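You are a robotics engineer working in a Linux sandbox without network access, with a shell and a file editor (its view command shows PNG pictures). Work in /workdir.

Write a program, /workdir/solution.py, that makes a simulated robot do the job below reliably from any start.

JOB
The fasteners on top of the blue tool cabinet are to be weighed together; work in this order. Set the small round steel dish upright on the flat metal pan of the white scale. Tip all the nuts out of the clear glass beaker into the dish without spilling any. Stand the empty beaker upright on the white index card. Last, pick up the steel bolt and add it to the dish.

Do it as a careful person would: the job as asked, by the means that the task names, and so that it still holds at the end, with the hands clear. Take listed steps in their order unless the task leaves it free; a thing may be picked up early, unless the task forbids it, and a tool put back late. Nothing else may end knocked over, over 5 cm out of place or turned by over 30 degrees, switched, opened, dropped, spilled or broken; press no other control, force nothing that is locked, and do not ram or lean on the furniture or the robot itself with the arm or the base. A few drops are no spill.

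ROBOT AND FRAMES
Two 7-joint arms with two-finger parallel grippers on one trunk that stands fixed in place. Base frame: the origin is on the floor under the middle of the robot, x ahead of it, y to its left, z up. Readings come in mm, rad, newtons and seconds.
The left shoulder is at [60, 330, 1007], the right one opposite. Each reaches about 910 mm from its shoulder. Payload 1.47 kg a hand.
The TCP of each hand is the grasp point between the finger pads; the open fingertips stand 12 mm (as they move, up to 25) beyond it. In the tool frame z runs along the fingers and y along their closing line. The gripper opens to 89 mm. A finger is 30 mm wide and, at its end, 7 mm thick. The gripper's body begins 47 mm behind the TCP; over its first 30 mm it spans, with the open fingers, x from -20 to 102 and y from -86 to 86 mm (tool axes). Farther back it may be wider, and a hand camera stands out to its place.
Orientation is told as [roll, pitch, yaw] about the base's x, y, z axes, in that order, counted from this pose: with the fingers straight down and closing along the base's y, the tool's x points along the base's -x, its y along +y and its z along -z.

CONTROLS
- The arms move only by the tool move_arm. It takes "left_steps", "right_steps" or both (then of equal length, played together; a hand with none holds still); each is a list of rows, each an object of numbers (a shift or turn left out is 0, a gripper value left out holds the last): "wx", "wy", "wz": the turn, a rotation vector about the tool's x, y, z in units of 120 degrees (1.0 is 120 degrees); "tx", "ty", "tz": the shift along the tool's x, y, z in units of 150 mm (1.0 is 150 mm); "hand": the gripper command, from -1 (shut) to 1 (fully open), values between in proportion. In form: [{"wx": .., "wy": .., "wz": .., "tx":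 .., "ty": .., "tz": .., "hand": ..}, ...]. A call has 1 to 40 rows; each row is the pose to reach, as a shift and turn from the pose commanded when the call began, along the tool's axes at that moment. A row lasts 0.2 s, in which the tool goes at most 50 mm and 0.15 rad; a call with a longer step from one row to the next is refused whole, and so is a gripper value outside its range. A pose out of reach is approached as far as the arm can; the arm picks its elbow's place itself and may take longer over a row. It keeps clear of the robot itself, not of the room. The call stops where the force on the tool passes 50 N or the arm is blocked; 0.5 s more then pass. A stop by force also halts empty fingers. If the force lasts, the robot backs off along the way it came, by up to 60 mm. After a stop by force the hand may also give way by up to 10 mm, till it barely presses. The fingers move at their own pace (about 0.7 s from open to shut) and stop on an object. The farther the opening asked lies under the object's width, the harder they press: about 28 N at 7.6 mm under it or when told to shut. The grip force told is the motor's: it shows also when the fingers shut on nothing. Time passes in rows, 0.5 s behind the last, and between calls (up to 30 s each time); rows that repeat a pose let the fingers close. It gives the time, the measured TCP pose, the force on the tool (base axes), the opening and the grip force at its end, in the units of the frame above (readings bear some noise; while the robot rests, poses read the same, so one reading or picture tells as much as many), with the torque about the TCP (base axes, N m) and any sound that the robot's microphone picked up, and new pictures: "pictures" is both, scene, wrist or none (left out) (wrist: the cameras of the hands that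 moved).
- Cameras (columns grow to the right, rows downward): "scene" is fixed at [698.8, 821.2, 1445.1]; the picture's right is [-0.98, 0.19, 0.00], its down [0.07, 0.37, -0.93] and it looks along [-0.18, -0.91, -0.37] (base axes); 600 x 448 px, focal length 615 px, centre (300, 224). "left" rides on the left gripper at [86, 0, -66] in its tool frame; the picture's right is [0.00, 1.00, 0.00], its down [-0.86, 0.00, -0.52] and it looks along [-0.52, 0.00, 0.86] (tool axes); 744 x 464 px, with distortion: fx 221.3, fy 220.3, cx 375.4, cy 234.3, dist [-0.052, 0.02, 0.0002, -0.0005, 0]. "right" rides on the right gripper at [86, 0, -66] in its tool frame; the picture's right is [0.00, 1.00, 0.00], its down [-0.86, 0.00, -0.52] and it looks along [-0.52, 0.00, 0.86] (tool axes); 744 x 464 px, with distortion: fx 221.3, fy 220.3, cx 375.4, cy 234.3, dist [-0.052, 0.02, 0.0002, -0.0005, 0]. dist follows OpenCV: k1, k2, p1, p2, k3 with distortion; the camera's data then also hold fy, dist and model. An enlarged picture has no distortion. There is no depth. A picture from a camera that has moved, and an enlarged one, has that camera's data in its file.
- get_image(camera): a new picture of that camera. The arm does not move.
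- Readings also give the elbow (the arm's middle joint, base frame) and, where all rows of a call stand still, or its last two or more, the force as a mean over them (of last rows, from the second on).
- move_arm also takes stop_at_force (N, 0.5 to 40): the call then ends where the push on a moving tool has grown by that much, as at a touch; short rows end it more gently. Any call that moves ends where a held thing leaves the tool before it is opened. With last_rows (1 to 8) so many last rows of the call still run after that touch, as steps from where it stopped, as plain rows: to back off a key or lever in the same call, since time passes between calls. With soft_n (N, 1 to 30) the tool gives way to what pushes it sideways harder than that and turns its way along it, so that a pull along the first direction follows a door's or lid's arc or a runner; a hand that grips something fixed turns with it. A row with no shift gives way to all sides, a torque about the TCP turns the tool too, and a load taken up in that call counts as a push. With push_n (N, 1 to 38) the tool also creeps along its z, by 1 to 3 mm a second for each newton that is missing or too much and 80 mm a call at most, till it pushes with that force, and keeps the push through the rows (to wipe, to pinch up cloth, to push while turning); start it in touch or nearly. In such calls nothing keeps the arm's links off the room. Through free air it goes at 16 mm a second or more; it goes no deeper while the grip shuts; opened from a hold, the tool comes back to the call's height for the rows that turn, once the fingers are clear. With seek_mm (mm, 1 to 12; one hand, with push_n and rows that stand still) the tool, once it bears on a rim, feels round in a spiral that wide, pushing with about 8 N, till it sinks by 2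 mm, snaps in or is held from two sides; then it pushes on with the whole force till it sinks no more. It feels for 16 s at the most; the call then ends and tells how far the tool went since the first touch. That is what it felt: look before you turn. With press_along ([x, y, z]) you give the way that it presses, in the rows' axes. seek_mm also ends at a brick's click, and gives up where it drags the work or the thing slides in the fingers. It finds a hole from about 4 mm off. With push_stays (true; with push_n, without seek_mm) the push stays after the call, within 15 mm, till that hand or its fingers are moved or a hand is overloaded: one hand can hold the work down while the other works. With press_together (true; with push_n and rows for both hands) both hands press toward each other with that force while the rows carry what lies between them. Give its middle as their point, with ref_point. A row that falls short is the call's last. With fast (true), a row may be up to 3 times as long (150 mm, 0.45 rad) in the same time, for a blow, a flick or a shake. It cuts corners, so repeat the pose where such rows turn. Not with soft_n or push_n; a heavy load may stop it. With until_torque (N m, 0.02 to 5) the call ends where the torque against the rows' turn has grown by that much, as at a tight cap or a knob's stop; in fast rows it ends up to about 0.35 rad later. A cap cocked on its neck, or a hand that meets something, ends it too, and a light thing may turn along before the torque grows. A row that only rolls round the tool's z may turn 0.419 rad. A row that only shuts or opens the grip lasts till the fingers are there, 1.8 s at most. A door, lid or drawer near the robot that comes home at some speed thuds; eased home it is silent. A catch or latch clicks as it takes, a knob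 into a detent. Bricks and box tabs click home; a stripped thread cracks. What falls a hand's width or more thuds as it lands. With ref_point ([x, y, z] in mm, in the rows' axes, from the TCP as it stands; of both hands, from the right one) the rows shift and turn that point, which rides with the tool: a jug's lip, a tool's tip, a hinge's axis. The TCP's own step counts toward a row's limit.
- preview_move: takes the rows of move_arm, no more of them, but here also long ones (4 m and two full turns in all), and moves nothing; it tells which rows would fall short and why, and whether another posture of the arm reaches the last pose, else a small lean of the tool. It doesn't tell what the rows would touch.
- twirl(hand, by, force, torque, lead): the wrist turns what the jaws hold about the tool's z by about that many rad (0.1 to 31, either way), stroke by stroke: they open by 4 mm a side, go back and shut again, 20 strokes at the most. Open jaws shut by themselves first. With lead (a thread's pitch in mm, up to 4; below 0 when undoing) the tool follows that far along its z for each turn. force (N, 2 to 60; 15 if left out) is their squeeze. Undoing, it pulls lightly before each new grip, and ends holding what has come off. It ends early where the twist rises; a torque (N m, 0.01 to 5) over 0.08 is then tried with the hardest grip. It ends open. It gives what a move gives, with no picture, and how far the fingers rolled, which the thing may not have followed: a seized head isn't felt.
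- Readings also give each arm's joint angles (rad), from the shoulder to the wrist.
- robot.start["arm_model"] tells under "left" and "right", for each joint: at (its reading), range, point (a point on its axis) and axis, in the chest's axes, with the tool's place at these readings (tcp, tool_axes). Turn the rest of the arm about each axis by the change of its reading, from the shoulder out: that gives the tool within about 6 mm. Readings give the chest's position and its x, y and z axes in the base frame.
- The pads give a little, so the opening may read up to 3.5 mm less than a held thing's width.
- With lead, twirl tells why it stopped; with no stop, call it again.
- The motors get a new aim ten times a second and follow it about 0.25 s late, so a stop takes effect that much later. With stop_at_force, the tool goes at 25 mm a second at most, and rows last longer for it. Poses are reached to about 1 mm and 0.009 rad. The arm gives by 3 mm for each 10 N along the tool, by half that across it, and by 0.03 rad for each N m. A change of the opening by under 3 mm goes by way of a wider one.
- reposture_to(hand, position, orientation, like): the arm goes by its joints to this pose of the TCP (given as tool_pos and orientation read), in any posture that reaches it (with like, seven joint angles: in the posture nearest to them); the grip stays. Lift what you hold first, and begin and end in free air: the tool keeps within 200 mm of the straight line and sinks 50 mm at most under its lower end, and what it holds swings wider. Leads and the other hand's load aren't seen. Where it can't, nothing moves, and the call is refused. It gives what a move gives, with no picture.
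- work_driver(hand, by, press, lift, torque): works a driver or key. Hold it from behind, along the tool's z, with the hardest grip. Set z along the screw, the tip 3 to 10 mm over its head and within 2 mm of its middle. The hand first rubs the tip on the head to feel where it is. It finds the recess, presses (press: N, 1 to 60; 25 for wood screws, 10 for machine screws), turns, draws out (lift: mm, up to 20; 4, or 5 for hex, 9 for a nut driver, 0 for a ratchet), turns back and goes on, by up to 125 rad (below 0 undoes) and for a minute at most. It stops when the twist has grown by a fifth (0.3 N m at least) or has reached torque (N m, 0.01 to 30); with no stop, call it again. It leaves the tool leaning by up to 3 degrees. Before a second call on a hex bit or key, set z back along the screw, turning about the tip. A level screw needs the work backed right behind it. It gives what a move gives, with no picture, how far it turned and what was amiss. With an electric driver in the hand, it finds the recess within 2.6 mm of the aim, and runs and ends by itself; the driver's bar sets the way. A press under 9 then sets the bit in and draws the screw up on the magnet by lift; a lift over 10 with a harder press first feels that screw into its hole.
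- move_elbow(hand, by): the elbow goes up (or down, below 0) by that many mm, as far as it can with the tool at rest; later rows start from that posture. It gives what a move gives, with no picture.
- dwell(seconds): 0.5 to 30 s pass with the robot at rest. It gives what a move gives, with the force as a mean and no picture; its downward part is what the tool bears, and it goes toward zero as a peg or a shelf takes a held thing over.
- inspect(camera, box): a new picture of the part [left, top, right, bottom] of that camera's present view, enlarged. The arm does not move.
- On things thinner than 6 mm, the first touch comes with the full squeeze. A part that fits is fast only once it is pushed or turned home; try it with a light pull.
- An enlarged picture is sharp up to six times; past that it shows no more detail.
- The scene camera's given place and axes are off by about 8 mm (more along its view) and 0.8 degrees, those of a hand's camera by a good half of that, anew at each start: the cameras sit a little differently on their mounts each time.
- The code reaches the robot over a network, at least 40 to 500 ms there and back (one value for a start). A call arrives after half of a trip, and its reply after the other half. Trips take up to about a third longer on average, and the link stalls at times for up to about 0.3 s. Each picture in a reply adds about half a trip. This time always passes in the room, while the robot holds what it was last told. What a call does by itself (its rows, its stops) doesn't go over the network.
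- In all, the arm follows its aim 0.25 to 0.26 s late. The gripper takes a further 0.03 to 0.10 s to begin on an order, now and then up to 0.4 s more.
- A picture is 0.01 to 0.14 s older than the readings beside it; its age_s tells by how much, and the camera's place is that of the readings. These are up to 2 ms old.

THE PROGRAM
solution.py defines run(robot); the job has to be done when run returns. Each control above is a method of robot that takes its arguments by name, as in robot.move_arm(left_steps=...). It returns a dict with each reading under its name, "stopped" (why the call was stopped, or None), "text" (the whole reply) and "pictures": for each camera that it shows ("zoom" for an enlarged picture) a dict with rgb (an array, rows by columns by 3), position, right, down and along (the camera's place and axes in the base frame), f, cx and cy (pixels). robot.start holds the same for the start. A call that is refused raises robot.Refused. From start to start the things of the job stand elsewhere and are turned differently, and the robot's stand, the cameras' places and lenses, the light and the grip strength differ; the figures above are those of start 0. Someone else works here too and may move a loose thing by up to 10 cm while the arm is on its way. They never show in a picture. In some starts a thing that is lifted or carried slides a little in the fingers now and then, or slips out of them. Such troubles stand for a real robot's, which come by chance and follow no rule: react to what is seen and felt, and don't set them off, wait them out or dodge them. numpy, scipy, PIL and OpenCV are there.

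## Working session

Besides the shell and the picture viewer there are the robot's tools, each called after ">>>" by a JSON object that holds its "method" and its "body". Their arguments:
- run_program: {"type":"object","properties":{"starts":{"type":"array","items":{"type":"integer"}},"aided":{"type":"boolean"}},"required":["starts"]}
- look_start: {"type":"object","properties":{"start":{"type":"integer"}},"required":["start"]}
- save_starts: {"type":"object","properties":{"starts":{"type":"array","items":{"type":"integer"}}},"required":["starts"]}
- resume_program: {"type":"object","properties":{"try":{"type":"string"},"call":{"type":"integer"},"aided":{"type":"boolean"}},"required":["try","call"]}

Start 0 reads:
clock: 0.0
left_tool_pos: [311.5, 74.0, 1263.0]
left_orientation: [0.0, 0.0, 0.0]
left_contact_force: [0.3, 0.0, 0.3]
left_wrist_torque: [0.01, 0.0, 0.01]
left_gripper_width: 88.8
left_grip_force: 0.1
left_joint angles: [0.737, -0.185, 0.045, 1.354, 0.009, 1.972, -2.356]
left_elbow: [58.3, 332.2, 1304.7]
right_tool_pos: [315.6, -231.7, 1263.0]
right_orientation: [0.0, 0.0, 0.0]
right_contact_force: [0.6, 0.0, -0.4]
right_wrist_torque: [0.02, -0.01, -0.01]
right_gripper_width: 88.9
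right_grip_force: 0.1
right_joint angles: [1.328, -0.567, -0.485, 1.56, -0.291, 2.077, -2.375]
right_elbow: [53.8, -453.7, 1281.7]
chest position: [-0.2, -0.1, 1007.0]
chest axes: [[1.0, 0.0, 0.0], [0.0, 1.0, 0.0], [0.0, 0.0, 1.0]]
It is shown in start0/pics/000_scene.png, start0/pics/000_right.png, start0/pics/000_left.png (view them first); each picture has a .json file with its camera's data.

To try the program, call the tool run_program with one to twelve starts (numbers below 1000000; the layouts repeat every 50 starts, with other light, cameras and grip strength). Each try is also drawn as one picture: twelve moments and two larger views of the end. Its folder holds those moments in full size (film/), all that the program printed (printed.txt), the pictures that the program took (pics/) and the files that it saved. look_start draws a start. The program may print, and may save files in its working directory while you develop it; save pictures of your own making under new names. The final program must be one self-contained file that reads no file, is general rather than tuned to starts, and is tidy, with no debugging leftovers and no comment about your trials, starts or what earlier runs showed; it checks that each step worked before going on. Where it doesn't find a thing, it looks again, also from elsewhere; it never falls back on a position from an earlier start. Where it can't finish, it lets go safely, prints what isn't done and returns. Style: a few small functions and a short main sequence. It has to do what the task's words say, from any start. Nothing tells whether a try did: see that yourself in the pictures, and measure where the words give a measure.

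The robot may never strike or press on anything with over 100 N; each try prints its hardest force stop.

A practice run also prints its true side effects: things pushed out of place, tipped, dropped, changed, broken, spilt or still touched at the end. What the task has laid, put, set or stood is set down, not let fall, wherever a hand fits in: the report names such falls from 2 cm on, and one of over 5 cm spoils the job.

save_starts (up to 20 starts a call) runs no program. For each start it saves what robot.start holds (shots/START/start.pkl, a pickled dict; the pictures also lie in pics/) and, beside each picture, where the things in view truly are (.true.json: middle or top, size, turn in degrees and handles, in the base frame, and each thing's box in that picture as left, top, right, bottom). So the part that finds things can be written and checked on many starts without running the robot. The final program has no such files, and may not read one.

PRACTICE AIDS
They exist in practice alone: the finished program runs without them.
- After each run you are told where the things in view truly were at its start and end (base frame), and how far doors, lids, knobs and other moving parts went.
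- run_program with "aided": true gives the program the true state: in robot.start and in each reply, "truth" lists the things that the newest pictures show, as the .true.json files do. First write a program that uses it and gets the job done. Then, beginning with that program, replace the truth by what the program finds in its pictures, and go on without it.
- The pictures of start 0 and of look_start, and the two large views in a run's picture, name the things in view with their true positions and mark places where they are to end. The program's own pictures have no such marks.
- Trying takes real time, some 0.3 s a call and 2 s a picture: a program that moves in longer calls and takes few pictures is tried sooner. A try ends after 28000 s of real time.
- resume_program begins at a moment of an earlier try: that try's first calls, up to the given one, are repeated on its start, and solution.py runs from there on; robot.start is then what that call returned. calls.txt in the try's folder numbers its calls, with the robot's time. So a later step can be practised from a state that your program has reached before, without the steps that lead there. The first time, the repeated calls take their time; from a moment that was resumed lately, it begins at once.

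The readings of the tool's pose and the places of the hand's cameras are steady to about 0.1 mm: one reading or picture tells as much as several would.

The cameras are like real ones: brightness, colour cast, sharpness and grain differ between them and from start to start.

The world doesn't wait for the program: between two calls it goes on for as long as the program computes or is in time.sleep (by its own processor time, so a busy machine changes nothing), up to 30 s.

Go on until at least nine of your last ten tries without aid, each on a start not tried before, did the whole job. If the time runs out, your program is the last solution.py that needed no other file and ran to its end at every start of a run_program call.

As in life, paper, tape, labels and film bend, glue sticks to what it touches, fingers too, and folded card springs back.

```bash
cd /workdir; ls -laR . | head -50; cat start0/pics/*.json; nproc; free -g; python3 --version; pip list 2>/dev/null
```

```text
.:
total 16
drwxr-xr-x  4 agent agent 4096 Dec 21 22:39 .
drwxr-xr-x 22 root  root  4096 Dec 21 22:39 ..
drwxr-xr-x  2 agent agent 4096 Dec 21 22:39 pics
drwxr-xr-x  3 agent agent 4096 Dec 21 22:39 start0

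./pics:
total 8
drwxr-xr-x 2 agent agent 4096 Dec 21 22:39 .
drwxr-xr-x 4 agent agent 4096 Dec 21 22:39 ..

./start0:
total 12
drwxr-xr-x 3 agent agent 4096 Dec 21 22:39 .
drwxr-xr-x 4 agent agent 4096 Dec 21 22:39 ..
drwxr-xr-x 2 agent agent 4096 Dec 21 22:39 pics

./start0/pics:
total 1124
drwxr-xr-x 2 agent agent   4096 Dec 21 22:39 .
drwxr-xr-x 3 agent agent   4096 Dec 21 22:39 ..
-rw-r--r-- 1 agent agent    261 Jan  1  1970 000_left.json
-rw-r--r-- 1 agent agent 390273 Jan  1  1970 000_left.png
-rw-r--r-- 1 agent agent    268 Jan  1  1970 000_right.json
-rw-r--r-- 1 agent agent 392666 Jan  1  1970 000_right.png
-rw-r--r-- 1 agent agent    195 Jan  1  1970 000_scene.json
-rw-r--r-- 1 agent agent 342185 Jan  1  1970 000_scene.png
{"position": [225.1, 74.5, 1329.3], "right": [0.0, 1.0, -0.0001], "down": [0.8564, -0.0, 0.5161], "along": [0.5161, -0.0, -0.8564], "f": 221.3, "cx": 375.4, "cy": 234.3, "fy": 220.3, "dist": [-0.052, 0.02, 0.0002, -0.0005, 0], "model": "radial", "age_s": 0.021}{"position": [229.7, -232.3, 1329.3], "right": [0.0, 1.0, -0.0002], "down": [0.8566, 0.0001, 0.5159], "along": [0.5159, -0.0002, -0.8566], "f": 221.3, "cx": 375.4, "cy": 234.3, "fy": 220.3, "dist": [-0.052, 0.02, 0.0002, -0.0005, 0], "model": "radial", "age_s": 0.049}{"position": [698.8, 821.2, 1445.1], "right": [-0.981, 0.1938, 0.0], "down": [0.0723, 0.3661, -0.9277], "along": [-0.1798, -0.9102, -0.3732], "f": 615.4, "cx": 300.0, "cy": 224.0, "age_s": 0.063}2
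               total        used        free      shared  buff/cache   available
Mem:               3           0           3           0           0           3
Swap:              0           0           0
Python 3.13.15
```

View /workdir/start0/pics/000_scene.png

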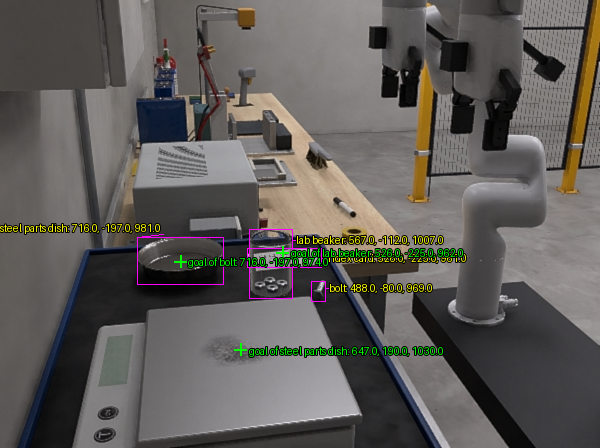

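View /workdir/start0/pics/000_right.png

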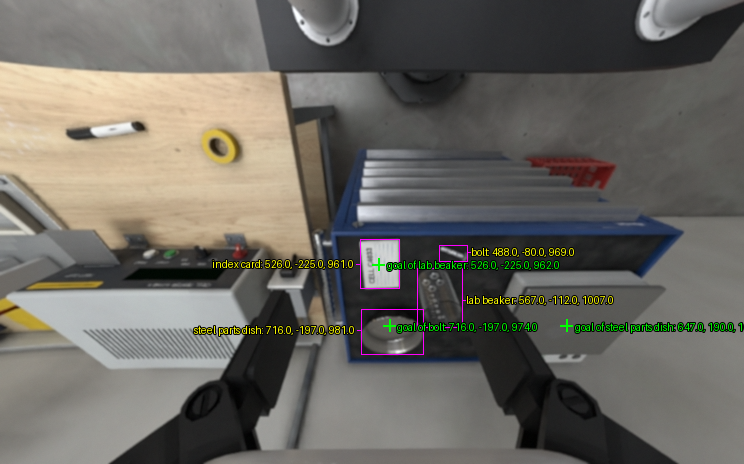

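View /workdir/start0/pics/000_left.png

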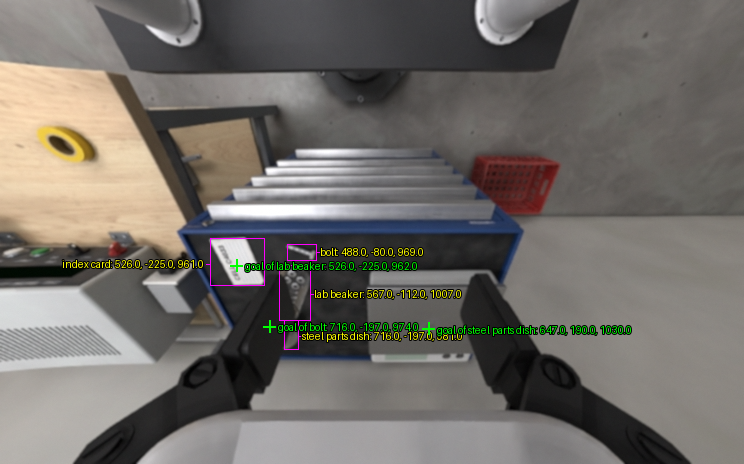

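>>> {"method": "save_starts", "body": {"starts": [0,1,2,3,4,5,6,7,8,9,10,11,12,13,14,15,16,17,18,19]}}

```text
shots/0: start.pkl, pics/000_scene.true.json, pics/000_right.true.json, pics/000_left.true.json
shots/1: start.pkl, pics/000_scene.true.json, pics/000_right.true.json, pics/000_left.true.json
shots/2: start.pkl, pics/000_scene.true.json, pics/000_right.true.json, pics/000_left.true.json
shots/3: start.pkl, pics/000_scene.true.json, pics/000_right.true.json, pics/000_left.true.json
shots/4: start.pkl, pics/000_scene.true.json, pics/000_right.true.json, pics/000_left.true.json
shots/5: start.pkl, pics/000_scene.true.json, pics/000_right.true.json, pics/000_left.true.json
shots/6: start.pkl, pics/000_scene.true.json, pics/000_right.true.json, pics/000_left.true.json
shots/7: start.pkl, pics/000_scene.true.json, pics/000_right.true.json, pics/000_left.true.json
shots/8: start.pkl, pics/000_scene.true.json, pics/000_right.true.json, pics/000_left.true.json
shots/9: start.pkl, pics/000_scene.true.json, pics/000_right.true.json, pics/000_left.true.json
shots/10: start.pkl, pics/000_scene.true.json, pics/000_right.true.json, pics/000_left.true.json
shots/11: start.pkl, pics/000_scene.true.json, pics/000_right.true.json, pics/000_left.true.json
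shots/12: start.pkl, pics/000_scene.true.json, pics/000_right.true.json, pics/000_left.true.json
shots/13: start.pkl, pics/000_scene.true.json, pics/000_right.true.json, pics/000_left.true.json
shots/14: start.pkl, pics/000_scene.true.json, pics/000_right.true.json, pics/000_left.true.json
shots/15: start.pkl, pics/000_scene.true.json, pics/000_right.true.json, pics/000_left.true.json
shots/16: start.pkl, pics/000_scene.true.json, pics/000_right.true.json, pics/000_left.true.json
shots/17: start.pkl, pics/000_scene.true.json, pics/000_right.true.json, pics/000_left.true.json
shots/18: start.pkl, pics/000_scene.true.json, pics/000_right.true.json, pics/000_left.true.json
shots/19: start.pkl, pics/000_scene.true.json, pics/000_right.true.json, pics/000_left.true.json
```

```bash
cd /workdir; ls shots/0 shots/0/pics; cat shots/0/pics/000_scene.true.json; echo; cat shots/0/pics/000_right.true.json; python3 -c "
import pickle
d=pickle.load(open('shots/0/start.pkl','rb'))
for k,v in d.items():
    if k=='pictures':
        for c,p in v.items(): print(c,{a:(b if a!='rgb' else b.shape) for a,b in p.items()})
    else: print(k,repr(v))
import numpy,scipy,cv2,PIL
print(numpy.__version__,scipy.__version__,cv2.__version__,PIL.__version__)
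"
```

```text
shots/0:
pics
start.pkl

shots/0/pics:
000_left.json
000_left.png
000_left.true.json
000_right.json
000_right.png
000_right.true.json
000_scene.json
000_scene.png
000_scene.true.json
{"time_s": 0.0, "things": [{"name": "steel parts dish", "centre": [716.0, -197.0, 981.0], "size": [150.0, 146.0, 42.0], "yaw": -59.0, "tilt": 0, "foot_top_z": [960.0, 1002.0], "box": [137, 237, 223, 284]}, {"name": "bench scale pan", "top": [647.0, 190.0, 1030.0], "size": [250.0, 220.0], "yaw": -90.0}, {"name": "lab beaker", "centre": [567.0, -112.0, 1007.0], "size": [75.0, 71.0, 95.0], "yaw": 90.0, "tilt": 0, "foot_top_z": [960.0, 1055.0], "box": [249, 229, 292, 298]}, {"name": "card", "top": [526.0, -225.0, 962.0], "size": [120.0, 70.0], "yaw": -1.0}, {"name": "bolt", "centre": [488.0, -80.0, 969.0], "size": [58.0, 20.0, 17.0], "yaw": -113.0, "tilt": 0, "foot_top_z": [960.0, 977.0], "box": [311, 281, 325, 301]}, {"name": "nut dish", "top": [716.0, -197.0, 974.0], "size": [94.0, 94.0], "yaw": -59.0}, {"name": "index card", "centre": [526.0, -225.0, 961.0], "size": [127.0, 76.0, 2.0], "yaw": -177.0, "tilt": 0, "foot_top_z": [960.0, 962.0], "box": [247, 248, 321, 267]}]}
{"time_s": 0.0, "things": [{"name": "steel parts dish", "centre": [716.0, -197.0, 981.0], "size": [150.0, 146.0, 42.0], "yaw": -59.0, "tilt": 0, "foot_top_z": [960.0, 1002.0], "box": [361, 309, 423, 354]}, {"name": "bench scale pan", "top": [647.0, 190.0, 1030.0], "size": [250.0, 220.0], "yaw": -90.0}, {"name": "lab beaker", "centre": [567.0, -112.0, 1007.0], "size": [75.0, 71.0, 95.0], "yaw": 90.0, "tilt": 0, "foot_top_z": [960.0, 1055.0], "box": [417, 268, 462, 327]}, {"name": "card", "top": [526.0, -225.0, 962.0], "size": [120.0, 70.0], "yaw": -1.0}, {"name": "bolt", "centre": [488.0, -80.0, 969.0], "size":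 [58.0, 20.0, 17.0], "yaw": -113.0, "tilt": 0, "foot_top_z": [960.0, 977.0], "box": [439, 245, 467, 261]}, {"name": "nut dish", "top": [716.0, -197.0, 974.0], "size": [94.0, 94.0], "yaw": -59.0}, {"name": "index card", "centre": [526.0, -225.0, 961.0], "size": [127.0, 76.0, 2.0], "yaw": -177.0, "tilt": 0, "foot_top_z": [960.0, 962.0], "box": [360, 239, 399, 288]}]}stopped None
text 'clock: 0.0\nleft_tool_pos: [311.5, 74.0, 1263.0]\nleft_orientation: [0.0, 0.0, 0.0]\nleft_contact_force: [0.3, 0.0, 0.3]\nleft_wrist_torque: [0.01, 0.0, 0.01]\nleft_gripper_width: 88.8\nleft_grip_force: 0.1\nleft_joint angles: [0.737, -0.185, 0.045, 1.354, 0.009, 1.972, -2.356]\nleft_elbow: [58.3, 332.2, 1304.7]\nright_tool_pos: [315.6, -231.7, 1263.0]\nright_orientation: [0.0, 0.0, 0.0]\nright_contact_force: [0.6, 0.0, -0.4]\nright_wrist_torque: [0.02, -0.01, -0.01]\nright_gripper_width: 88.9\nright_grip_force: 0.1\nright_joint angles: [1.328, -0.567, -0.485, 1.56, -0.291, 2.077, -2.375]\nright_elbow: [53.8, -453.7, 1281.7]\nchest position: [-0.2, -0.1, 1007.0]\nchest axes: [[1.0, 0.0, 0.0], [0.0, 1.0, 0.0], [0.0, 0.0, 1.0]]'
clock 0.0
left_tool_pos [311.5, 74.0, 1263.0]
left_orientation [0.0, 0.0, 0.0]
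left_contact_force [0.3, 0.0, 0.3]
left_wrist_torque [0.01, 0.0, 0.01]
left_gripper_width 88.8
left_grip_force 0.1
left_joint angles [0.737, -0.185, 0.045, 1.354, 0.009, 1.972, -2.356]
left_elbow [58.3, 332.2, 1304.7]
right_tool_pos [315.6, -231.7, 1263.0]
right_orientation [0.0, 0.0, 0.0]
right_contact_force [0.6, 0.0, -0.4]
right_wrist_torque [0.02, -0.01, -0.01]
right_gripper_width 88.9
right_grip_force 0.1
right_joint angles [1.328, -0.567, -0.485, 1.56, -0.291, 2.077, -2.375]
right_elbow [53.8, -453.7, 1281.7]
chest position [-0.2, -0.1, 1007.0]
chest axes [[1.0, 0.0, 0.0], [0.0, 1.0, 0.0], [0.0, 0.0, 1.0]]
scene {'position': array([ 698.8,  821.2, 1445.1]), 'right': array([-0.981 ,  0.1938,  0.    ]), 'down': array([ 0.0723,  0.3661, -0.9277]), 'along': array([-0.1798, -0.9102, -0.3732]), 'f': 615.4, 'cx': 300.0, 'cy': 224.0, 'age_s': 0.063, 'rgb': (448, 600, 3)}
right {'position': array([ 229.7, -232.3, 1329.3]), 'right': array([ 0.e+00,  1.e+00, -2.e-04]), 'down': array([8.566e-01, 1.000e-04, 5.159e-01]), 'along': array([ 5.159e-01, -2.000e-04, -8.566e-01]), 'f': 221.3, 'cx': 375.4, 'cy': 234.3, 'fy': 220.3, 'dist': array([-0.052 ,  0.02  ,  0.0002, -0.0005,  0.    ]), 'model': 'radial', 'age_s': 0.049, 'rgb': (464, 744, 3)}
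left {'position': array([ 225.1,   74.5, 1329.3]), 'right': array([ 0.e+00,  1.e+00, -1.e-04]), 'down': array([ 0.8564, -0.    ,  0.5161]), 'along': array([ 0.5161, -0.    , -0.8564]), 'f': 221.3, 'cx': 375.4, 'cy': 234.3, 'fy': 220.3, 'dist': array([-0.052 ,  0.02  ,  0.0002, -0.0005,  0.    ]), 'model': 'radial', 'age_s': 0.021, 'rgb': (464, 744, 3)}
arm_model {'left': {'at': [0.73705, -0.185, 0.04485, 1.35438, 0.0089, 1.97187, -2.35672], 'range': [[-3.05433, 3.05433], [-2.02458, 2.05949], [-3.05433, 3.05433], [-0.05236, 3.15905], [-3.05433, 3.05433], [-1.65806, 3.10669], [-3.05433, 3.05433]], 'point': [[60.0, 330.0, 0.0], [60.0, 330.0, 0.0], [20.1, 366.2, 288.0], [56.7, 329.8, 297.6], [257.9, 127.9, 502.8], [257.9, 127.9, 502.8], [311.7, 74.2, 405.8]], 'axis': [[0.0, 0.0, -1.0], [0.6721, 0.7404, 0.0], [0.1362, -0.1236, -0.9829], [0.7041, 0.71, 0.0083], [-0.6514, 0.6505, -0.3906], [0.7066, 0.7076, 0.0001], [-0.0001, 0.0001, 1.0]], 'slides': [False, False, False, False, False, False, False], 'tcp': [311.7, 74.2, 256.0], 'tool_axes': [[-1.0, -0.0001, -0.0001], [-0.0001, 1.0, -0.0001], [0.0001, -0.0001, -1.0]]}, 'right': {'at': [1.32854, -0.56793, -0.48607, 1.5605, -0.2913, 2.07624, -2.37609], 'range': [[-3.05433, 3.05433], [-2.02458, 2.05949], [-3.05433, 3.05433], [-0.05236, 3.15905], [-3.05433, 3.05433], [-1.65806, 3.10669], [-3.05433, 3.05433]], 'point': [[60.0, -330.0, 0.0], [60.0, -330.0, 0.0], [22.2, -483.0, 247.0], [55.4, -450.9, 272.0], [261.0, -284.2, 502.8], [261.0, -284.2, 502.8], [315.8, -231.6, 405.8]], 'axis': [[0.0, 0.0, 1.0], [-0.9708, 0.2399, 0.0], [-0.129, -0.5222, 0.843], [-0.764, 0.5944, 0.2512], [0.6309, 0.6062, 0.4843], [-0.6929, 0.7211, 0.0], [0.0, 0.0, -1.0]], 'slides': [False, False, False, False, False, False, False], 'tcp': [315.8, -231.6, 256.0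], 'tool_axes': [[-1.0, 0.0, 0.0], [0.0, 1.0, 0.0], [0.0, 0.0, -1.0]]}}
2.3.5 1.16.1 4.12.0 12.3.0
```

>>> {"method": "save_starts", "body": {"starts": [20,21,22,23,24,25,26,27,28,29]}}

```text
shots/20: start.pkl, pics/000_scene.true.json, pics/000_right.true.json, pics/000_left.true.json
shots/21: start.pkl, pics/000_scene.true.json, pics/000_right.true.json, pics/000_left.true.json
shots/22: start.pkl, pics/000_scene.true.json, pics/000_right.true.json, pics/000_left.true.json
shots/23: start.pkl, pics/000_scene.true.json, pics/000_right.true.json, pics/000_left.true.json
shots/24: start.pkl, pics/000_scene.true.json, pics/000_right.true.json, pics/000_left.true.json
shots/25: start.pkl, pics/000_scene.true.json, pics/000_right.true.json, pics/000_left.true.json
shots/26: start.pkl, pics/000_scene.true.json, pics/000_right.true.json, pics/000_left.true.json
shots/27: start.pkl, pics/000_scene.true.json, pics/000_right.true.json, pics/000_left.true.json
shots/28: start.pkl, pics/000_scene.true.json, pics/000_right.true.json, pics/000_left.true.json
shots/29: start.pkl, pics/000_scene.true.json, pics/000_right.true.json, pics/000_left.true.json
```

```bash
cd /workdir; python3 -c "
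import pickle,json,numpy as np
for s in range(30):
    d=pickle.load(open(f'shots/{s}/start.pkl','rb'))
    T={}
    for c in ['scene','left','right']:
        for t in json.load(open(f'shots/{s}/pics/000_{c}.true.json'))['things']: T[t['name']]=t
    print(s,'L',d['left_tool_pos'],'R',d['right_tool_pos'],d['left_orientation'],d['chest position'],'cam',d['scene']['position'] if 'scene' in d else d['pictures']['scene']['position'])
    for k in sorted(T):
        t=T[k]
        print('    ',k,t.get('centre',t.get('top')),t['size'],t['yaw'],t.get('foot_top_z'))
" > /tmp/all.txt; head -100 /tmp/all.txt
python3 -c "
from PIL import Image
for k,(a,b) in enumerate([(0,12),(12,24)]):
    W=Image.new('RGB',(600*3,448*4))
    for i,s in enumerate(range(a,b)):
        W.paste(Image.open(f'shots/{s}/pics/000_scene.png'),(600*(i%3),448*(i//3)))
    W.save(f'/tmp/scene{k}.png')
"
```

```text
0 L [311.5, 74.0, 1263.0] R [315.6, -231.7, 1263.0] [0.0, 0.0, 0.0] [-0.2, -0.1, 1007.0] cam [ 698.8  821.2 1445.1]
     bench scale pan [647.0, 190.0, 1030.0] [250.0, 220.0] -90.0 None
     bolt [488.0, -80.0, 969.0] [58.0, 20.0, 17.0] -113.0 [960.0, 977.0]
     card [526.0, -225.0, 962.0] [120.0, 70.0] -1.0 None
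     index card [526.0, -225.0, 961.0] [127.0, 76.0, 2.0] -177.0 [960.0, 962.0]
     lab beaker [567.0, -112.0, 1007.0] [75.0, 71.0, 95.0] 90.0 [960.0, 1055.0]
     nut dish [716.0, -197.0, 974.0] [94.0, 94.0] -59.0 None
     steel parts dish [716.0, -197.0, 981.0] [150.0, 146.0, 42.0] -59.0 [960.0, 1002.0]
1 L [306.3, 94.4, 1262.9] R [353.3, -168.7, 1263.0] [0.0, 0.0, 0.0] [0.1, -0.1, 1007.1] cam [ 430.6 -690.2 1480.4]
     bench scale pan [681.0, 240.0, 1030.0] [250.0, 220.0] -90.0 None
     bolt [519.0, 75.0, 969.0] [58.0, 20.0, 17.0] -128.0 [960.0, 977.0]
     card [499.0, -148.0, 962.0] [120.0, 70.0] 87.0 None
     index card [499.0, -148.0, 961.0] [127.0, 76.0, 2.0] -89.0 [960.0, 962.0]
     lab beaker [601.0, -62.0, 1007.0] [75.0, 71.0, 95.0] 90.0 [960.0, 1055.0]
     nut dish [760.0, -27.0, 974.0] [94.0, 94.0] 134.0 None
     steel parts dish [760.0, -27.0, 981.0] [150.0, 146.0, 42.0] 134.0 [960.0, 1002.0]
2 L [298.6, 116.1, 1263.0] R [278.1, -158.9, 1302.5] [0.0, 0.0, 0.0] [-0.1, 0.0, 1007.0] cam [ 149.8 -766.7 1307. ]
     bench scale [597.0, 190.0, 995.0] [270.0, 295.0, 70.0] 90.0 [960.0, 1030.0]
     bench scale pan [565.0, 190.0, 1030.0] [250.0, 220.0] -90.0 None
     bolt [500.0, -18.0, 969.0] [58.0, 20.0, 17.0] -130.0 [960.0, 977.0]
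     card [704.0, -219.0, 962.0] [120.0, 70.0] -167.0 None
     lab beaker [485.0, -112.0, 1007.0] [75.0, 71.0, 95.0] 90.0 [960.0, 1055.0]
     nut dish [665.0, -70.0, 974.0] [94.0, 94.0] 90.0 None
     steel parts dish [665.0, -70.0, 981.0] [150.0, 146.0, 42.0] 90.0 [960.0, 1002.0]
3 L [307.1, 91.5, 1262.9] R [277.2, -160.5, 1309.7] [0.0, 0.0, 0.0] [-0.1, 0.1, 1006.9] cam [ 383.1  755.  1503.9]
     bench scale [669.0, 140.0, 995.0] [270.0, 295.0, 70.0] 90.0 [960.0, 1030.0]
     bench scale pan [637.0, 140.0, 1030.0] [250.0, 220.0] -90.0 None
     bolt [455.0, 45.0, 969.0] [58.0, 20.0, 17.0] -97.0 [960.0, 977.0]
     card [528.0, -58.0, 962.0] [120.0, 70.0] 7.0 None
     index card [528.0, -58.0, 961.0] [127.0, 76.0, 2.0] -169.0 [960.0, 962.0]
     lab beaker [557.0, -162.0, 1007.0] [75.0, 71.0, 95.0] 90.0 [960.0, 1055.0]
     nut dish [753.0, -231.0, 974.0] [94.0, 94.0] 99.0 None
     steel parts dish [753.0, -231.0, 981.0] [150.0, 146.0, 42.0] 99.0 [960.0, 1002.0]
4 L [296.1, 121.9, 1304.2] R [295.3, -124.5, 1297.5] [0.0, 0.0, 0.0] [0.2, 0.1, 1006.9] cam [  448.2 -1011.7  1506.7]
     bench scale pan [608.0, 278.0, 1031.0] [250.0, 220.0] -90.0 None
     bolt [515.0, -100.0, 969.0] [58.0, 20.0, 17.0] -143.0 [960.0, 977.0]
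     card [685.0, -122.0, 962.0] [120.0, 70.0] 161.0 None
     lab beaker [528.0, -24.0, 1007.0] [75.0, 71.0, 95.0] 90.0 [960.0, 1055.0]
     nut dish [774.0, 41.0, 974.0] [94.0, 94.0] 85.0 None
     steel parts dish [774.0, 41.0, 981.0] [150.0, 146.0, 42.0] 85.0 [960.0, 1002.0]
5 L [312.8, 69.3, 1262.9] R [345.0, -185.3, 1262.9] [0.0, 0.0, 0.0] [-0.2, 0.2, 1006.9] cam [ 307.1 -738.2 1357.8]
     bench scale pan [662.0, 190.0, 1030.0] [250.0, 220.0] -90.0 None
     bolt [589.0, 9.0, 969.0] [58.0, 20.0, 17.0] 38.0 [960.0, 977.0]
     card [527.0, -236.0, 962.0] [120.0, 70.0] 148.0 None
     index card [527.0, -236.0, 961.0] [127.0, 76.0, 2.0] -28.0 [960.0, 962.0]
     lab beaker [582.0, -112.0, 1007.0] [75.0, 71.0, 95.0] 90.0 [960.0, 1055.0]
     nut dish [713.0, -65.0, 974.0] [94.0, 94.0] -6.0 None
     steel parts dish [713.0, -65.0, 981.0] [150.0, 146.0, 42.0] -6.0 [960.0, 1002.0]
6 L [312.0, 73.3, 1263.0] R [272.5, -169.0, 1287.2] [0.0, 0.0, 0.0] [0.1, -0.2, 1007.0] cam [ 351.9  818.9 1515.2]
     bench scale pan [676.0, 190.0, 1030.0] [250.0, 220.0] -90.0 None
     bolt [586.0, -31.0, 969.0] [58.0, 20.0, 17.0] 9.0 [960.0, 977.0]
     card [502.0, -136.0, 962.0] [120.0, 70.0] 84.0 None
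     index card [502.0, -136.0, 961.0] [127.0, 76.0, 2.0] -92.0 [960.0, 962.0]
     lab beaker [596.0, -112.0, 1007.0] [75.0, 71.0, 95.0] 90.0 [960.0, 1055.0]
     nut dish [788.0, -154.0, 974.0] [94.0, 94.0] -144.0 None
     steel parts dish [788.0, -154.0, 981.0] [150.0, 146.0, 42.0] -144.0 [960.0, 1002.0]
7 L [320.2, -7.1, 1263.0] R [243.4, -306.7, 1288.2] [0.0, 0.0, 0.0] [-0.1, 0.1, 1006.9] cam [ 874.   315.8 1396.8]
     bench scale pan [625.0, -305.0, 1031.0] [250.0, 220.0] -135.0 None
     bolt [412.0, -357.0, 969.0] [58.0, 20.0, 17.0] 130.0 [960.0, 977.0]
     card [245.0, -550.0, 962.0] [120.0, 70.0] -118.0 None
     index card [245.0, -550.0, 961.0] [127.0, 76.0, 2.0] 66.0 [960.0, 962.0]
     lab beaker [362.0, -455.0, 1007.0] [75.0, 71.0, 95.0] 45.0 [960.0, 1055.0]
     nut dish [428.0, -603.0, 974.0] [94.0, 94.0] 32.0 None
     steel parts dish [428.0, -603.0, 981.0] [150.0, 146.0, 42.0] 32.0 [960.0, 1002.0]
8 L [302.2, 106.5, 1262.9] R [269.2, -173.5, 1291.3] [0.0, 0.0, 0.0] [0.1, 0.0, 1007.1] cam [ 456.2 -811.5 1414.5]
     bench scale pan [713.0, 190.0, 1031.0] [250.0, 220.0] -90.0 None
     bolt [537.0, 127.0, 969.0] [58.0, 20.0, 17.0] -134.0 [960.0, 977.0]
     card [633.0, -230.0, 962.0] [120.0, 70.0] -94.0 None
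     lab beaker [633.0, -112.0, 1007.0] [75.0, 71.0, 95.0] 90.0 [960.0, 1055.0]
     nut dish [810.0, -131.0, 974.0] [94.0, 94.0] -124.0 None
     steel parts dish [810.0, -131.0, 981.0] [150.0, 146.0, 42.0] -124.0 [960.0, 1002.0]
9 L [312.0, 72.7, 1262.8] R [284.7, -146.9, 1312.8] [0.0, -0.001, 0.0] [-0.2, 0.1, 1006.9] cam [ 315.7 -719.6 1422.1]
     bench scale pan [638.0, 190.0, 1030.0] [250.0, 220.0] -90.0 None
     bolt [519.0, 14.0, 969.0] [58.0, 20.0, 17.0] 40.0 [960.0, 977.0]
     card [539.0, -238.0, 962.0] [120.0, 70.0] 76.0 None
     index card [539.0, -238.0, 961.0] [127.0, 76.0, 2.0] -100.0 [960.0, 962.0]
     lab beaker [558.0, -112.0, 1007.0] [75.0, 71.0, 95.0] 90.0 [960.0, 1055.0]
     nut dish [713.0, -86.0, 974.0] [94.0, 94.0] -134.0 None
     steel parts dish [713.0, -86.0, 981.0] [150.0, 146.0, 42.0] -134.0 [960.0, 1002.0]
10 L [309.2, 84.6, 1263.1] R [329.7, -211.3, 1263.1] [0.0, -0.002, 0.002] [-0.1, 0.0, 1007.1] cam [ 451.3 -867.6 1437.1]
     bench scale pan [645.0, 190.0, 1030.0] [250.0, 220.0] -90.0 None
     bolt [423.0, 106.0, 969.0] [58.0, 20.0, 17.0] 105.0 [960.0, 977.0]
     card [475.0, -64.0, 962.0] [120.0, 70.0] 86.0 None
     index card [475.0, -64.0, 961.0] [127.0, 76.0, 2.0] -90.0 [960.0, 962.0]
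     lab beaker [565.0, -112.0, 1007.0] [75.0, 71.0, 95.0] 90.0 [960.0, 1055.0]
     nut dish [766.0, -212.0, 974.0] [94.0, 94.0] 135.0 None
     steel parts dish [766.0, -212.0, 981.0] [150.0, 146.0, 42.0] 135.0 [960.0, 1002.0]Traceback (most recent call last):
  File "<string>", line 11, in <module>
    print('    ',k,t.get('centre',t.get('top')),t['size'],t['yaw'],t.get('foot_top_z'))
                                                ~^^^^^^^^
KeyError: 'size'
```

View /tmp/scene0.png

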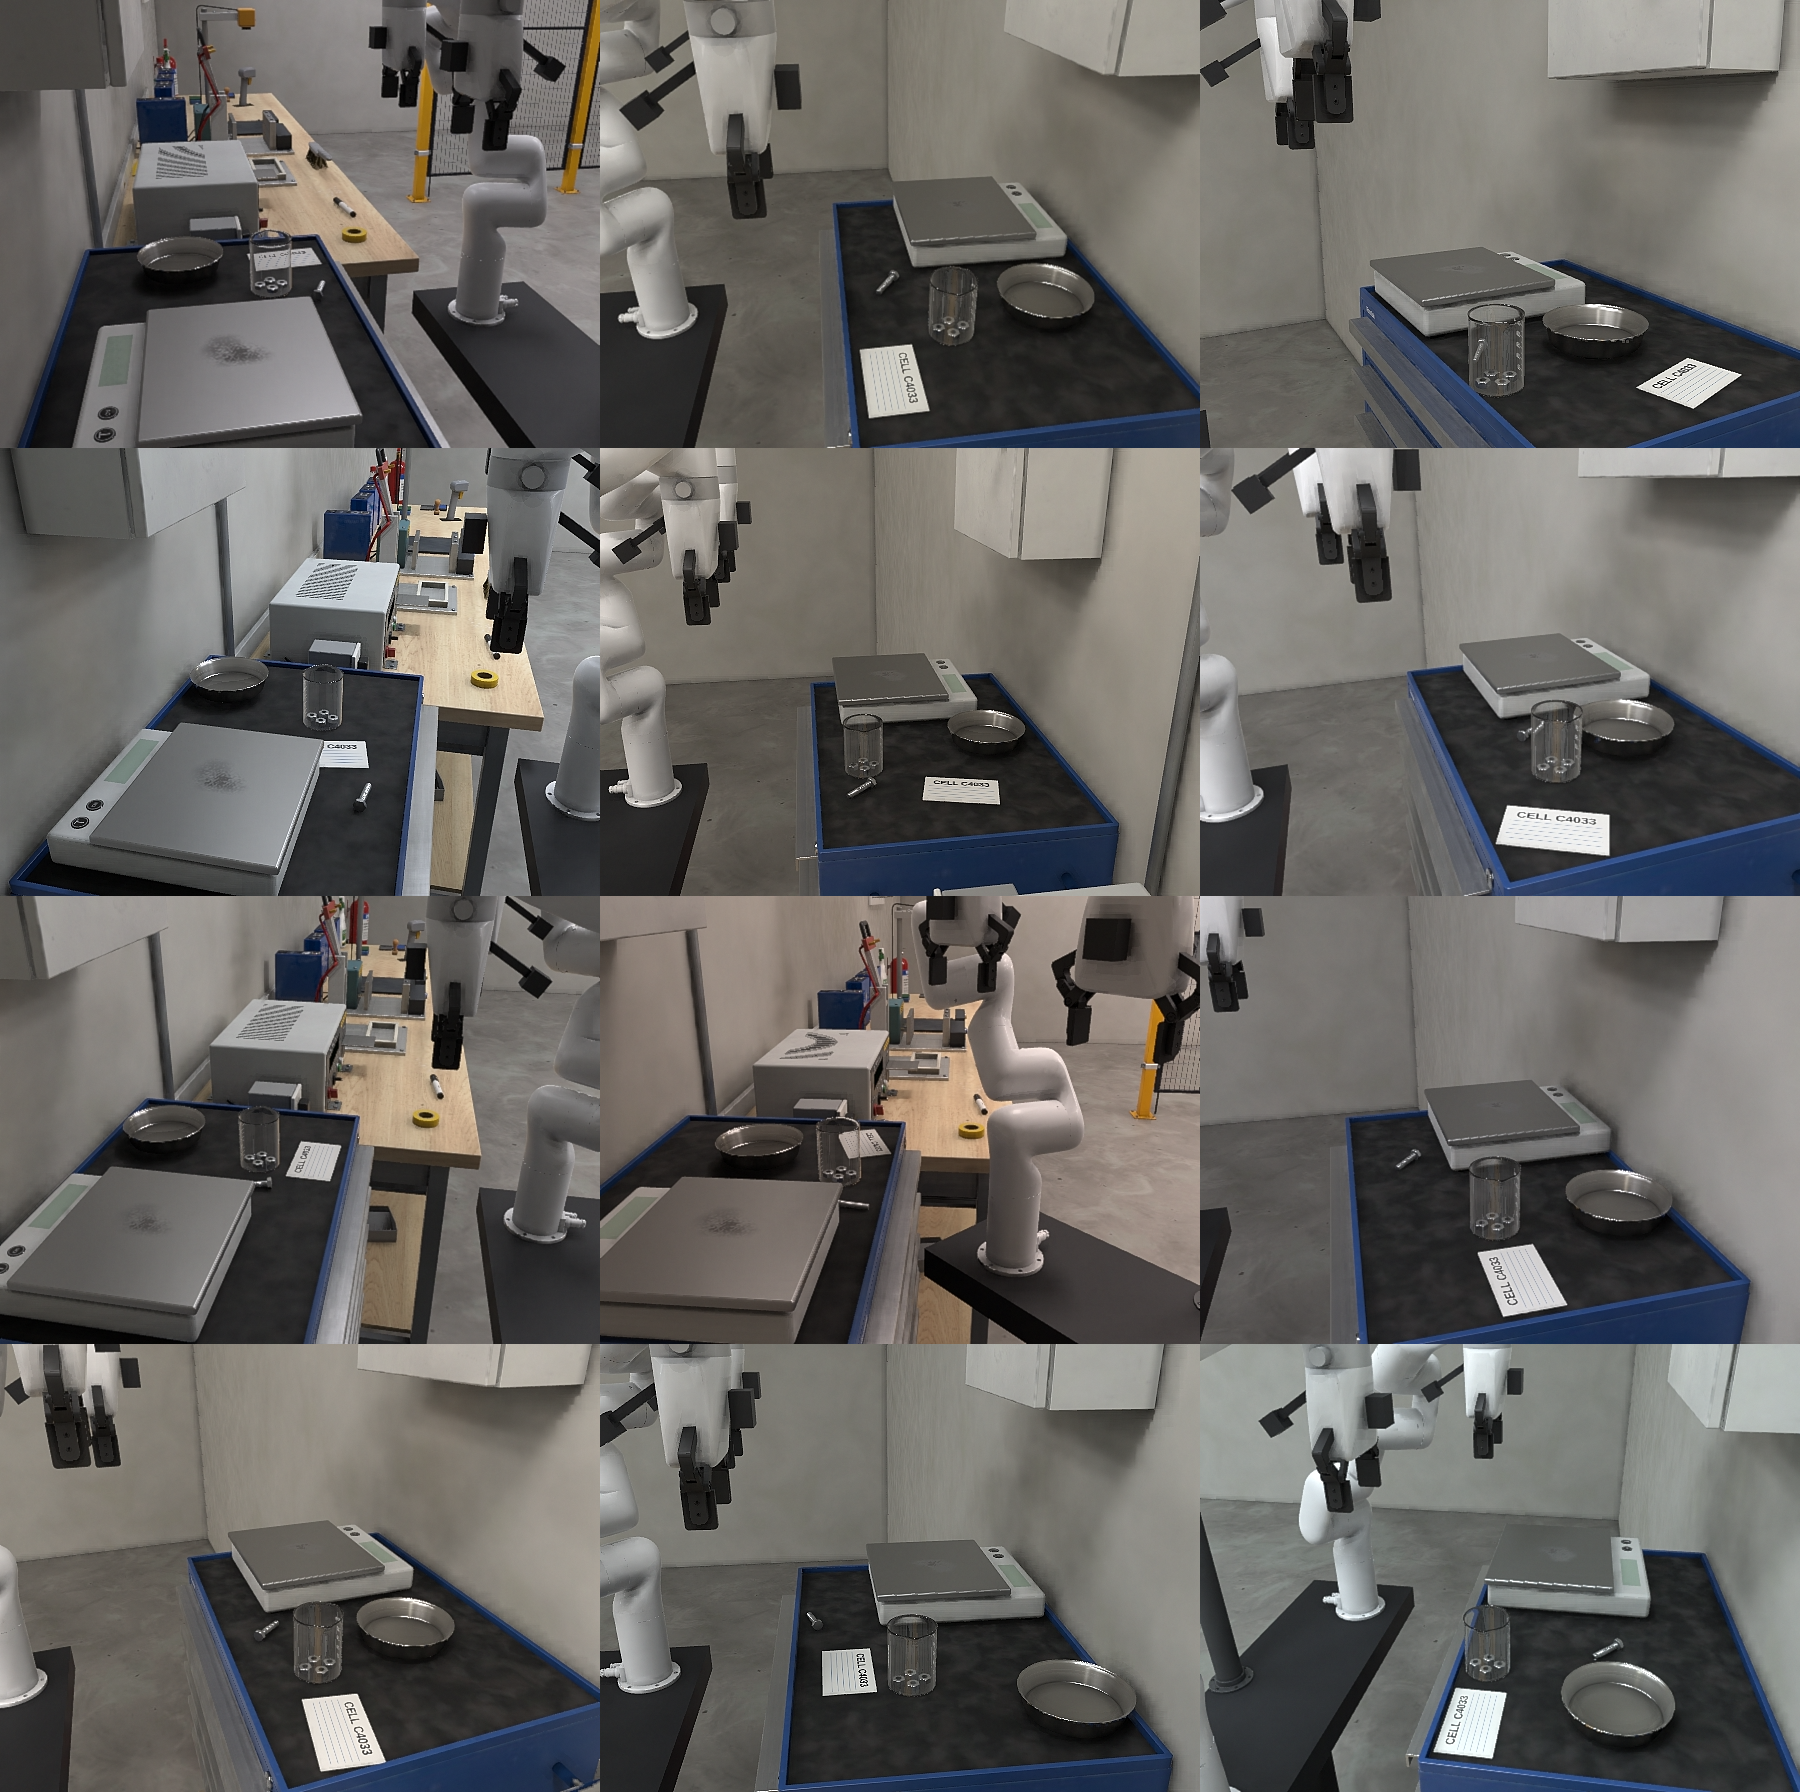

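```bash
cd /workdir; mkdir -p dev; cat > dev/tab.py <<'E'
import pickle,json,numpy as np,sys,glob,os
def truth(s):
    T={}
    for c in ['scene','left','right']:
        for t in json.load(open(f'/workdir/shots/{s}/pics/000_{c}.true.json'))['things']: T[t['name']]=t
    return T
if __name__=='__main__':
  for s in sorted(int(x) for x in os.listdir('/workdir/shots')):
    d=pickle.load(open(f'/workdir/shots/{s}/start.pkl','rb'))
    T=truth(s)
    f=lambda k: (str([int(v) for v in T[k].get('centre',T[k].get('top'))])+'@%d'%T[k]['yaw']) if k in T else None
    print(s,'L',np.round(d['left_tool_pos']).astype(int),'R',np.round(d['right_tool_pos']).astype(int),'pan',f('bench scale pan'),'dish',f('steel parts dish'),'bk',f('lab beaker'),'card',f('card'),'bolt',f('bolt'))
    for k in T:
        if k not in ('bench scale pan','steel parts dish','lab beaker','card','bolt','index card','nut dish','bench scale'): print('     ',T[k])
E
python3 dev/tab.py
```

```text
0 L [ 312   74 1263] R [ 316 -232 1263] pan [647, 190, 1030]@-90 dish [716, -197, 981]@-59 bk [567, -112, 1007]@90 card [526, -225, 962]@-1 bolt [488, -80, 969]@-113
1 L [ 306   94 1263] R [ 353 -169 1263] pan [681, 240, 1030]@-90 dish [760, -27, 981]@134 bk [601, -62, 1007]@90 card [499, -148, 962]@87 bolt [519, 75, 969]@-128
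2 L [ 299  116 1263] R [ 278 -159 1302] pan [565, 190, 1030]@-90 dish [665, -70, 981]@90 bk [485, -112, 1007]@90 card [704, -219, 962]@-167 bolt [500, -18, 969]@-130
3 L [ 307   92 1263] R [ 277 -160 1310] pan [637, 140, 1030]@-90 dish [753, -231, 981]@99 bk [557, -162, 1007]@90 card [528, -58, 962]@7 bolt [455, 45, 969]@-97
4 L [ 296  122 1304] R [ 295 -124 1298] pan [608, 278, 1031]@-90 dish [774, 41, 981]@85 bk [528, -24, 1007]@90 card [685, -122, 962]@161 bolt [515, -100, 969]@-143
5 L [ 313   69 1263] R [ 345 -185 1263] pan [662, 190, 1030]@-90 dish [713, -65, 981]@-6 bk [582, -112, 1007]@90 card [527, -236, 962]@148 bolt [589, 9, 969]@38
6 L [ 312   73 1263] R [ 272 -169 1287] pan [676, 190, 1030]@-90 dish [788, -154, 981]@-144 bk [596, -112, 1007]@90 card [502, -136, 962]@84 bolt [586, -31, 969]@9
7 L [ 320   -7 1263] R [ 243 -307 1288] pan [625, -305, 1031]@-135 dish [428, -603, 981]@32 bk [362, -455, 1007]@45 card [245, -550, 962]@-118 bolt [412, -357, 969]@130
8 L [ 302  106 1263] R [ 269 -174 1291] pan [713, 190, 1031]@-90 dish [810, -131, 981]@-124 bk [633, -112, 1007]@90 card [633, -230, 962]@-94 bolt [537, 127, 969]@-134
9 L [ 312   73 1263] R [ 285 -147 1313] pan [638, 190, 1030]@-90 dish [713, -86, 981]@-134 bk [558, -112, 1007]@90 card [539, -238, 962]@76 bolt [519, 14, 969]@40
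10 L [ 309   85 1263] R [ 330 -211 1263] pan [645, 190, 1030]@-90 dish [766, -212, 981]@135 bk [565, -112, 1007]@90 card [475, -64, 962]@86 bolt [423, 106, 969]@105
      {'name': 'top tool cabinet drawer', 'centre': [519.0, 20.0, 872.0], 'handles': [[356.0, 20.0, 912.0]], 'moves': 'slides', 'axis': [-1.0, 0.0, 0.0], 'now': 0.0, 'shut_open': [0.0, 375.0], 'box': [332, 173, 648, 196]}
11 L [ 460   52 1262] R [ 331 -209 1263] pan [570, 140, 1030]@-90 dish [683, -246, 981]@-154 bk [490, -162, 1007]@90 card [490, -280, 962]@-94 bolt [675, -92, 969]@-139
      {'name': 'scale power key', 'centre': [718.0, 205.0, 1015.0], 'handles': [[718.0, 205.0, 1016.0]], 'moves': 'slides', 'axis': [0.0, 0.0, -1.0], 'now': -0.0, 'shut_open': [0.0, 2.0], 'box': [545, 331, 555, 338]}
      {'name': 'scale tare key', 'centre': [718.0, 240.0, 1015.0], 'handles': [[718.0, 240.0, 1016.0]], 'moves': 'slides', 'axis': [0.0, 0.0, -1.0], 'now': -0.0, 'shut_open': [0.0, 2.0], 'box': [559, 331, 570, 338]}
      {'name': 'top tool cabinet drawer', 'centre': [569.0, -30.0, 872.0], 'handles': [[406.0, -30.0, 912.0]], 'moves': 'slides', 'axis': [-1.0, 0.0, 0.0], 'now': 0.0, 'shut_open': [0.0, 375.0], 'box': [309, 191, 617, 214]}
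      {'name': 'first aid cabinet door', 'centre': [756.0, -30.0, 1580.0], 'handles': [[724.0, -164.0, 1534.0]], 'moves': 'turns', 'axis': [0.0, 0.0, -1.0], 'pivot': [748.0, 149.0, 1580.0], 'now': 0.0, 'shut_open': [0.0, 105.0]}
12 L [ 314   62 1292] R [ 348 -179 1263] pan [645, 190, 1030]@-90 dish [764, -130, 981]@53 bk [565, -112, 1007]@90 card [558, -234, 962]@-35 bolt [490, 12, 969]@107
13 L [ 314   62 1263] R [ 305 -245 1263] pan [659, 140, 1030]@-90 dish [729, -273, 981]@7 bk [579, -162, 1007]@90 card [564, -284, 962]@-15 bolt [481, 85, 969]@-32
14 L [ 357  160 1263] R [ 294 -126 1298] pan [697, 190, 1030]@-90 dish [797, -70, 981]@90 bk [617, -112, 1007]@90 card [722, -228, 962]@-105 bolt [540, 210, 969]@110
15 L [ 303  104 1307] R [ 337 -200 1263] pan [674, 190, 1030]@-90 dish [762, -160, 981]@179 bk [594, -112, 1007]@90 card [583, -217, 962]@-168 bolt [493, 87, 969]@-46
16 L [ 296  122 1284] R [ 276 -162 1310] pan [682, 240, 1030]@-90 dish [820, -45, 981]@-5 bk [602, -62, 1007]@90 card [614, -198, 962]@86 bolt [511, -111, 969]@2
17 L [ 459   60 1263] R [ 254 -195 1335] pan [608, 169, 1030]@-90 dish [777, -198, 981]@7 bk [528, -115, 1007]@90 card [501, -268, 962]@84 bolt [580, -14, 969]@-21
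      {'name': 'top tool cabinet drawer', 'centre': [569.0, -30.0, 872.0], 'handles': [[406.0, -30.0, 912.0]], 'moves': 'slides', 'axis': [-1.0, 0.0, 0.0], 'now': 0.0, 'shut_open': [0.0, 375.0], 'box': [316, 211, 566, 229]}
      {'name': 'scale power key', 'centre': [756.0, 234.0, 1015.0], 'handles': [[756.0, 234.0, 1016.0]], 'moves': 'slides', 'axis': [0.0, 0.0, -1.0], 'now': -0.0, 'shut_open': [0.0, 2.0]}
      {'name': 'first aid cabinet door', 'centre': [756.0, -30.0, 1580.0], 'handles': [[724.0, -164.0, 1534.0]], 'moves': 'turns', 'axis': [0.0, 0.0, -1.0], 'pivot': [748.0, 149.0, 1580.0], 'now': 0.0, 'shut_open': [0.0, 105.0]}
18 L [ 309   86 1263] R [ 344 -188 1263] pan [565, 190, 1030]@-90 dish [727, -158, 981]@-178 bk [485, -112, 1007]@90 card [532, -243, 962]@-31 bolt [620, 6, 969]@-92
      {'name': 'nut', 'centre': [504.0, -110.0, 968.0], 'size': [19.0, 16.0, 8.0], 'yaw': 90.0, 'tilt': 0, 'foot_top_z': [964.0, 972.0]}
19 L [ 314   62 1263] R [ 320 -225 1263] pan [633, 190, 1030]@-90 dish [756, -146, 981]@91 bk [553, -112, 1007]@90 card [441, -157, 962]@85 bolt [586, -16, 969]@-146
      {'name': 'top tool cabinet drawer', 'centre': [519.0, 20.0, 872.0], 'handles': [[356.0, 20.0, 912.0]], 'moves': 'slides', 'axis': [-1.0, 0.0, 0.0], 'now': 0.0, 'shut_open': [0.0, 375.0], 'box': [337, 172, 661, 197]}
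20 L [ 315   62 1263] R [ 328 -215 1263] pan [643, 190, 1030]@-90 dish [806, -96, 981]@38 bk [563, -112, 1007]@90 card [614, -251, 962]@-17 bolt [649, -24, 969]@25
21 L [ 314   63 1263] R [ 284 -148 1310] pan [713, 190, 1031]@-90 dish [787, -163, 981]@43 bk [633, -112, 1007]@90 card [518, -76, 962]@163 bolt [617, -245, 969]@22
22 L [ 297  121 1263] R [ 354 -167 1263] pan [579, 190, 1030]@-90 dish [811, -88, 981]@12 bk [499, -112, 1007]@90 card [663, -234, 962]@-12 bolt [539, 5, 969]@-156
23 L [ 300  113 1263] R [ 319 -227 1263] pan [639, 190, 1030]@-90 dish [715, -66, 981]@72 bk [559, -112, 1007]@90 card [631, -227, 962]@157 bolt [496, -183, 969]@11
24 L [ 318   42 1304] R [ 276 -163 1314] pan [621, 140, 1030]@-90 dish [748, -166, 981]@48 bk [541, -162, 1007]@90 card [619, -324, 962]@176 bolt [438, 149, 969]@136
25 L [ 309   85 1263] R [ 281 -153 1295] pan [707, 190, 1030]@-90 dish [790, -147, 981]@12 bk [627, -112, 1007]@90 card [572, -228, 962]@-170 bolt [519, 195, 969]@117
26 L [ 304  103 1263] R [ 347 -182 1263] pan [653, 240, 1030]@-90 dish [810, -23, 981]@167 bk [573, -62, 1007]@90 card [648, -191, 962]@-16 bolt [642, -64, 969]@99
27 L [ 313   71 1263] R [ 349 -178 1263] pan [704, 190, 1030]@-90 dish [795, -140, 981]@-87 bk [624, -112, 1007]@90 card [599, -206, 962]@175 bolt [495, -4, 969]@-32
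28 L [ 309   85 1263] R [ 281 -153 1306] pan [668, 190, 1030]@-90 dish [776, -198, 981]@145 bk [588, -112, 1007]@90 card [552, -236, 962]@-44 bolt [496, 13, 969]@-177
29 L [ 357  162 1263] R [ 341 -193 1263] pan [706, 190, 1030]@-90 dish [822, -94, 981]@82 bk [626, -112, 1007]@90 card [645, -239, 962]@178 bolt [468, 169, 969]@-108
```

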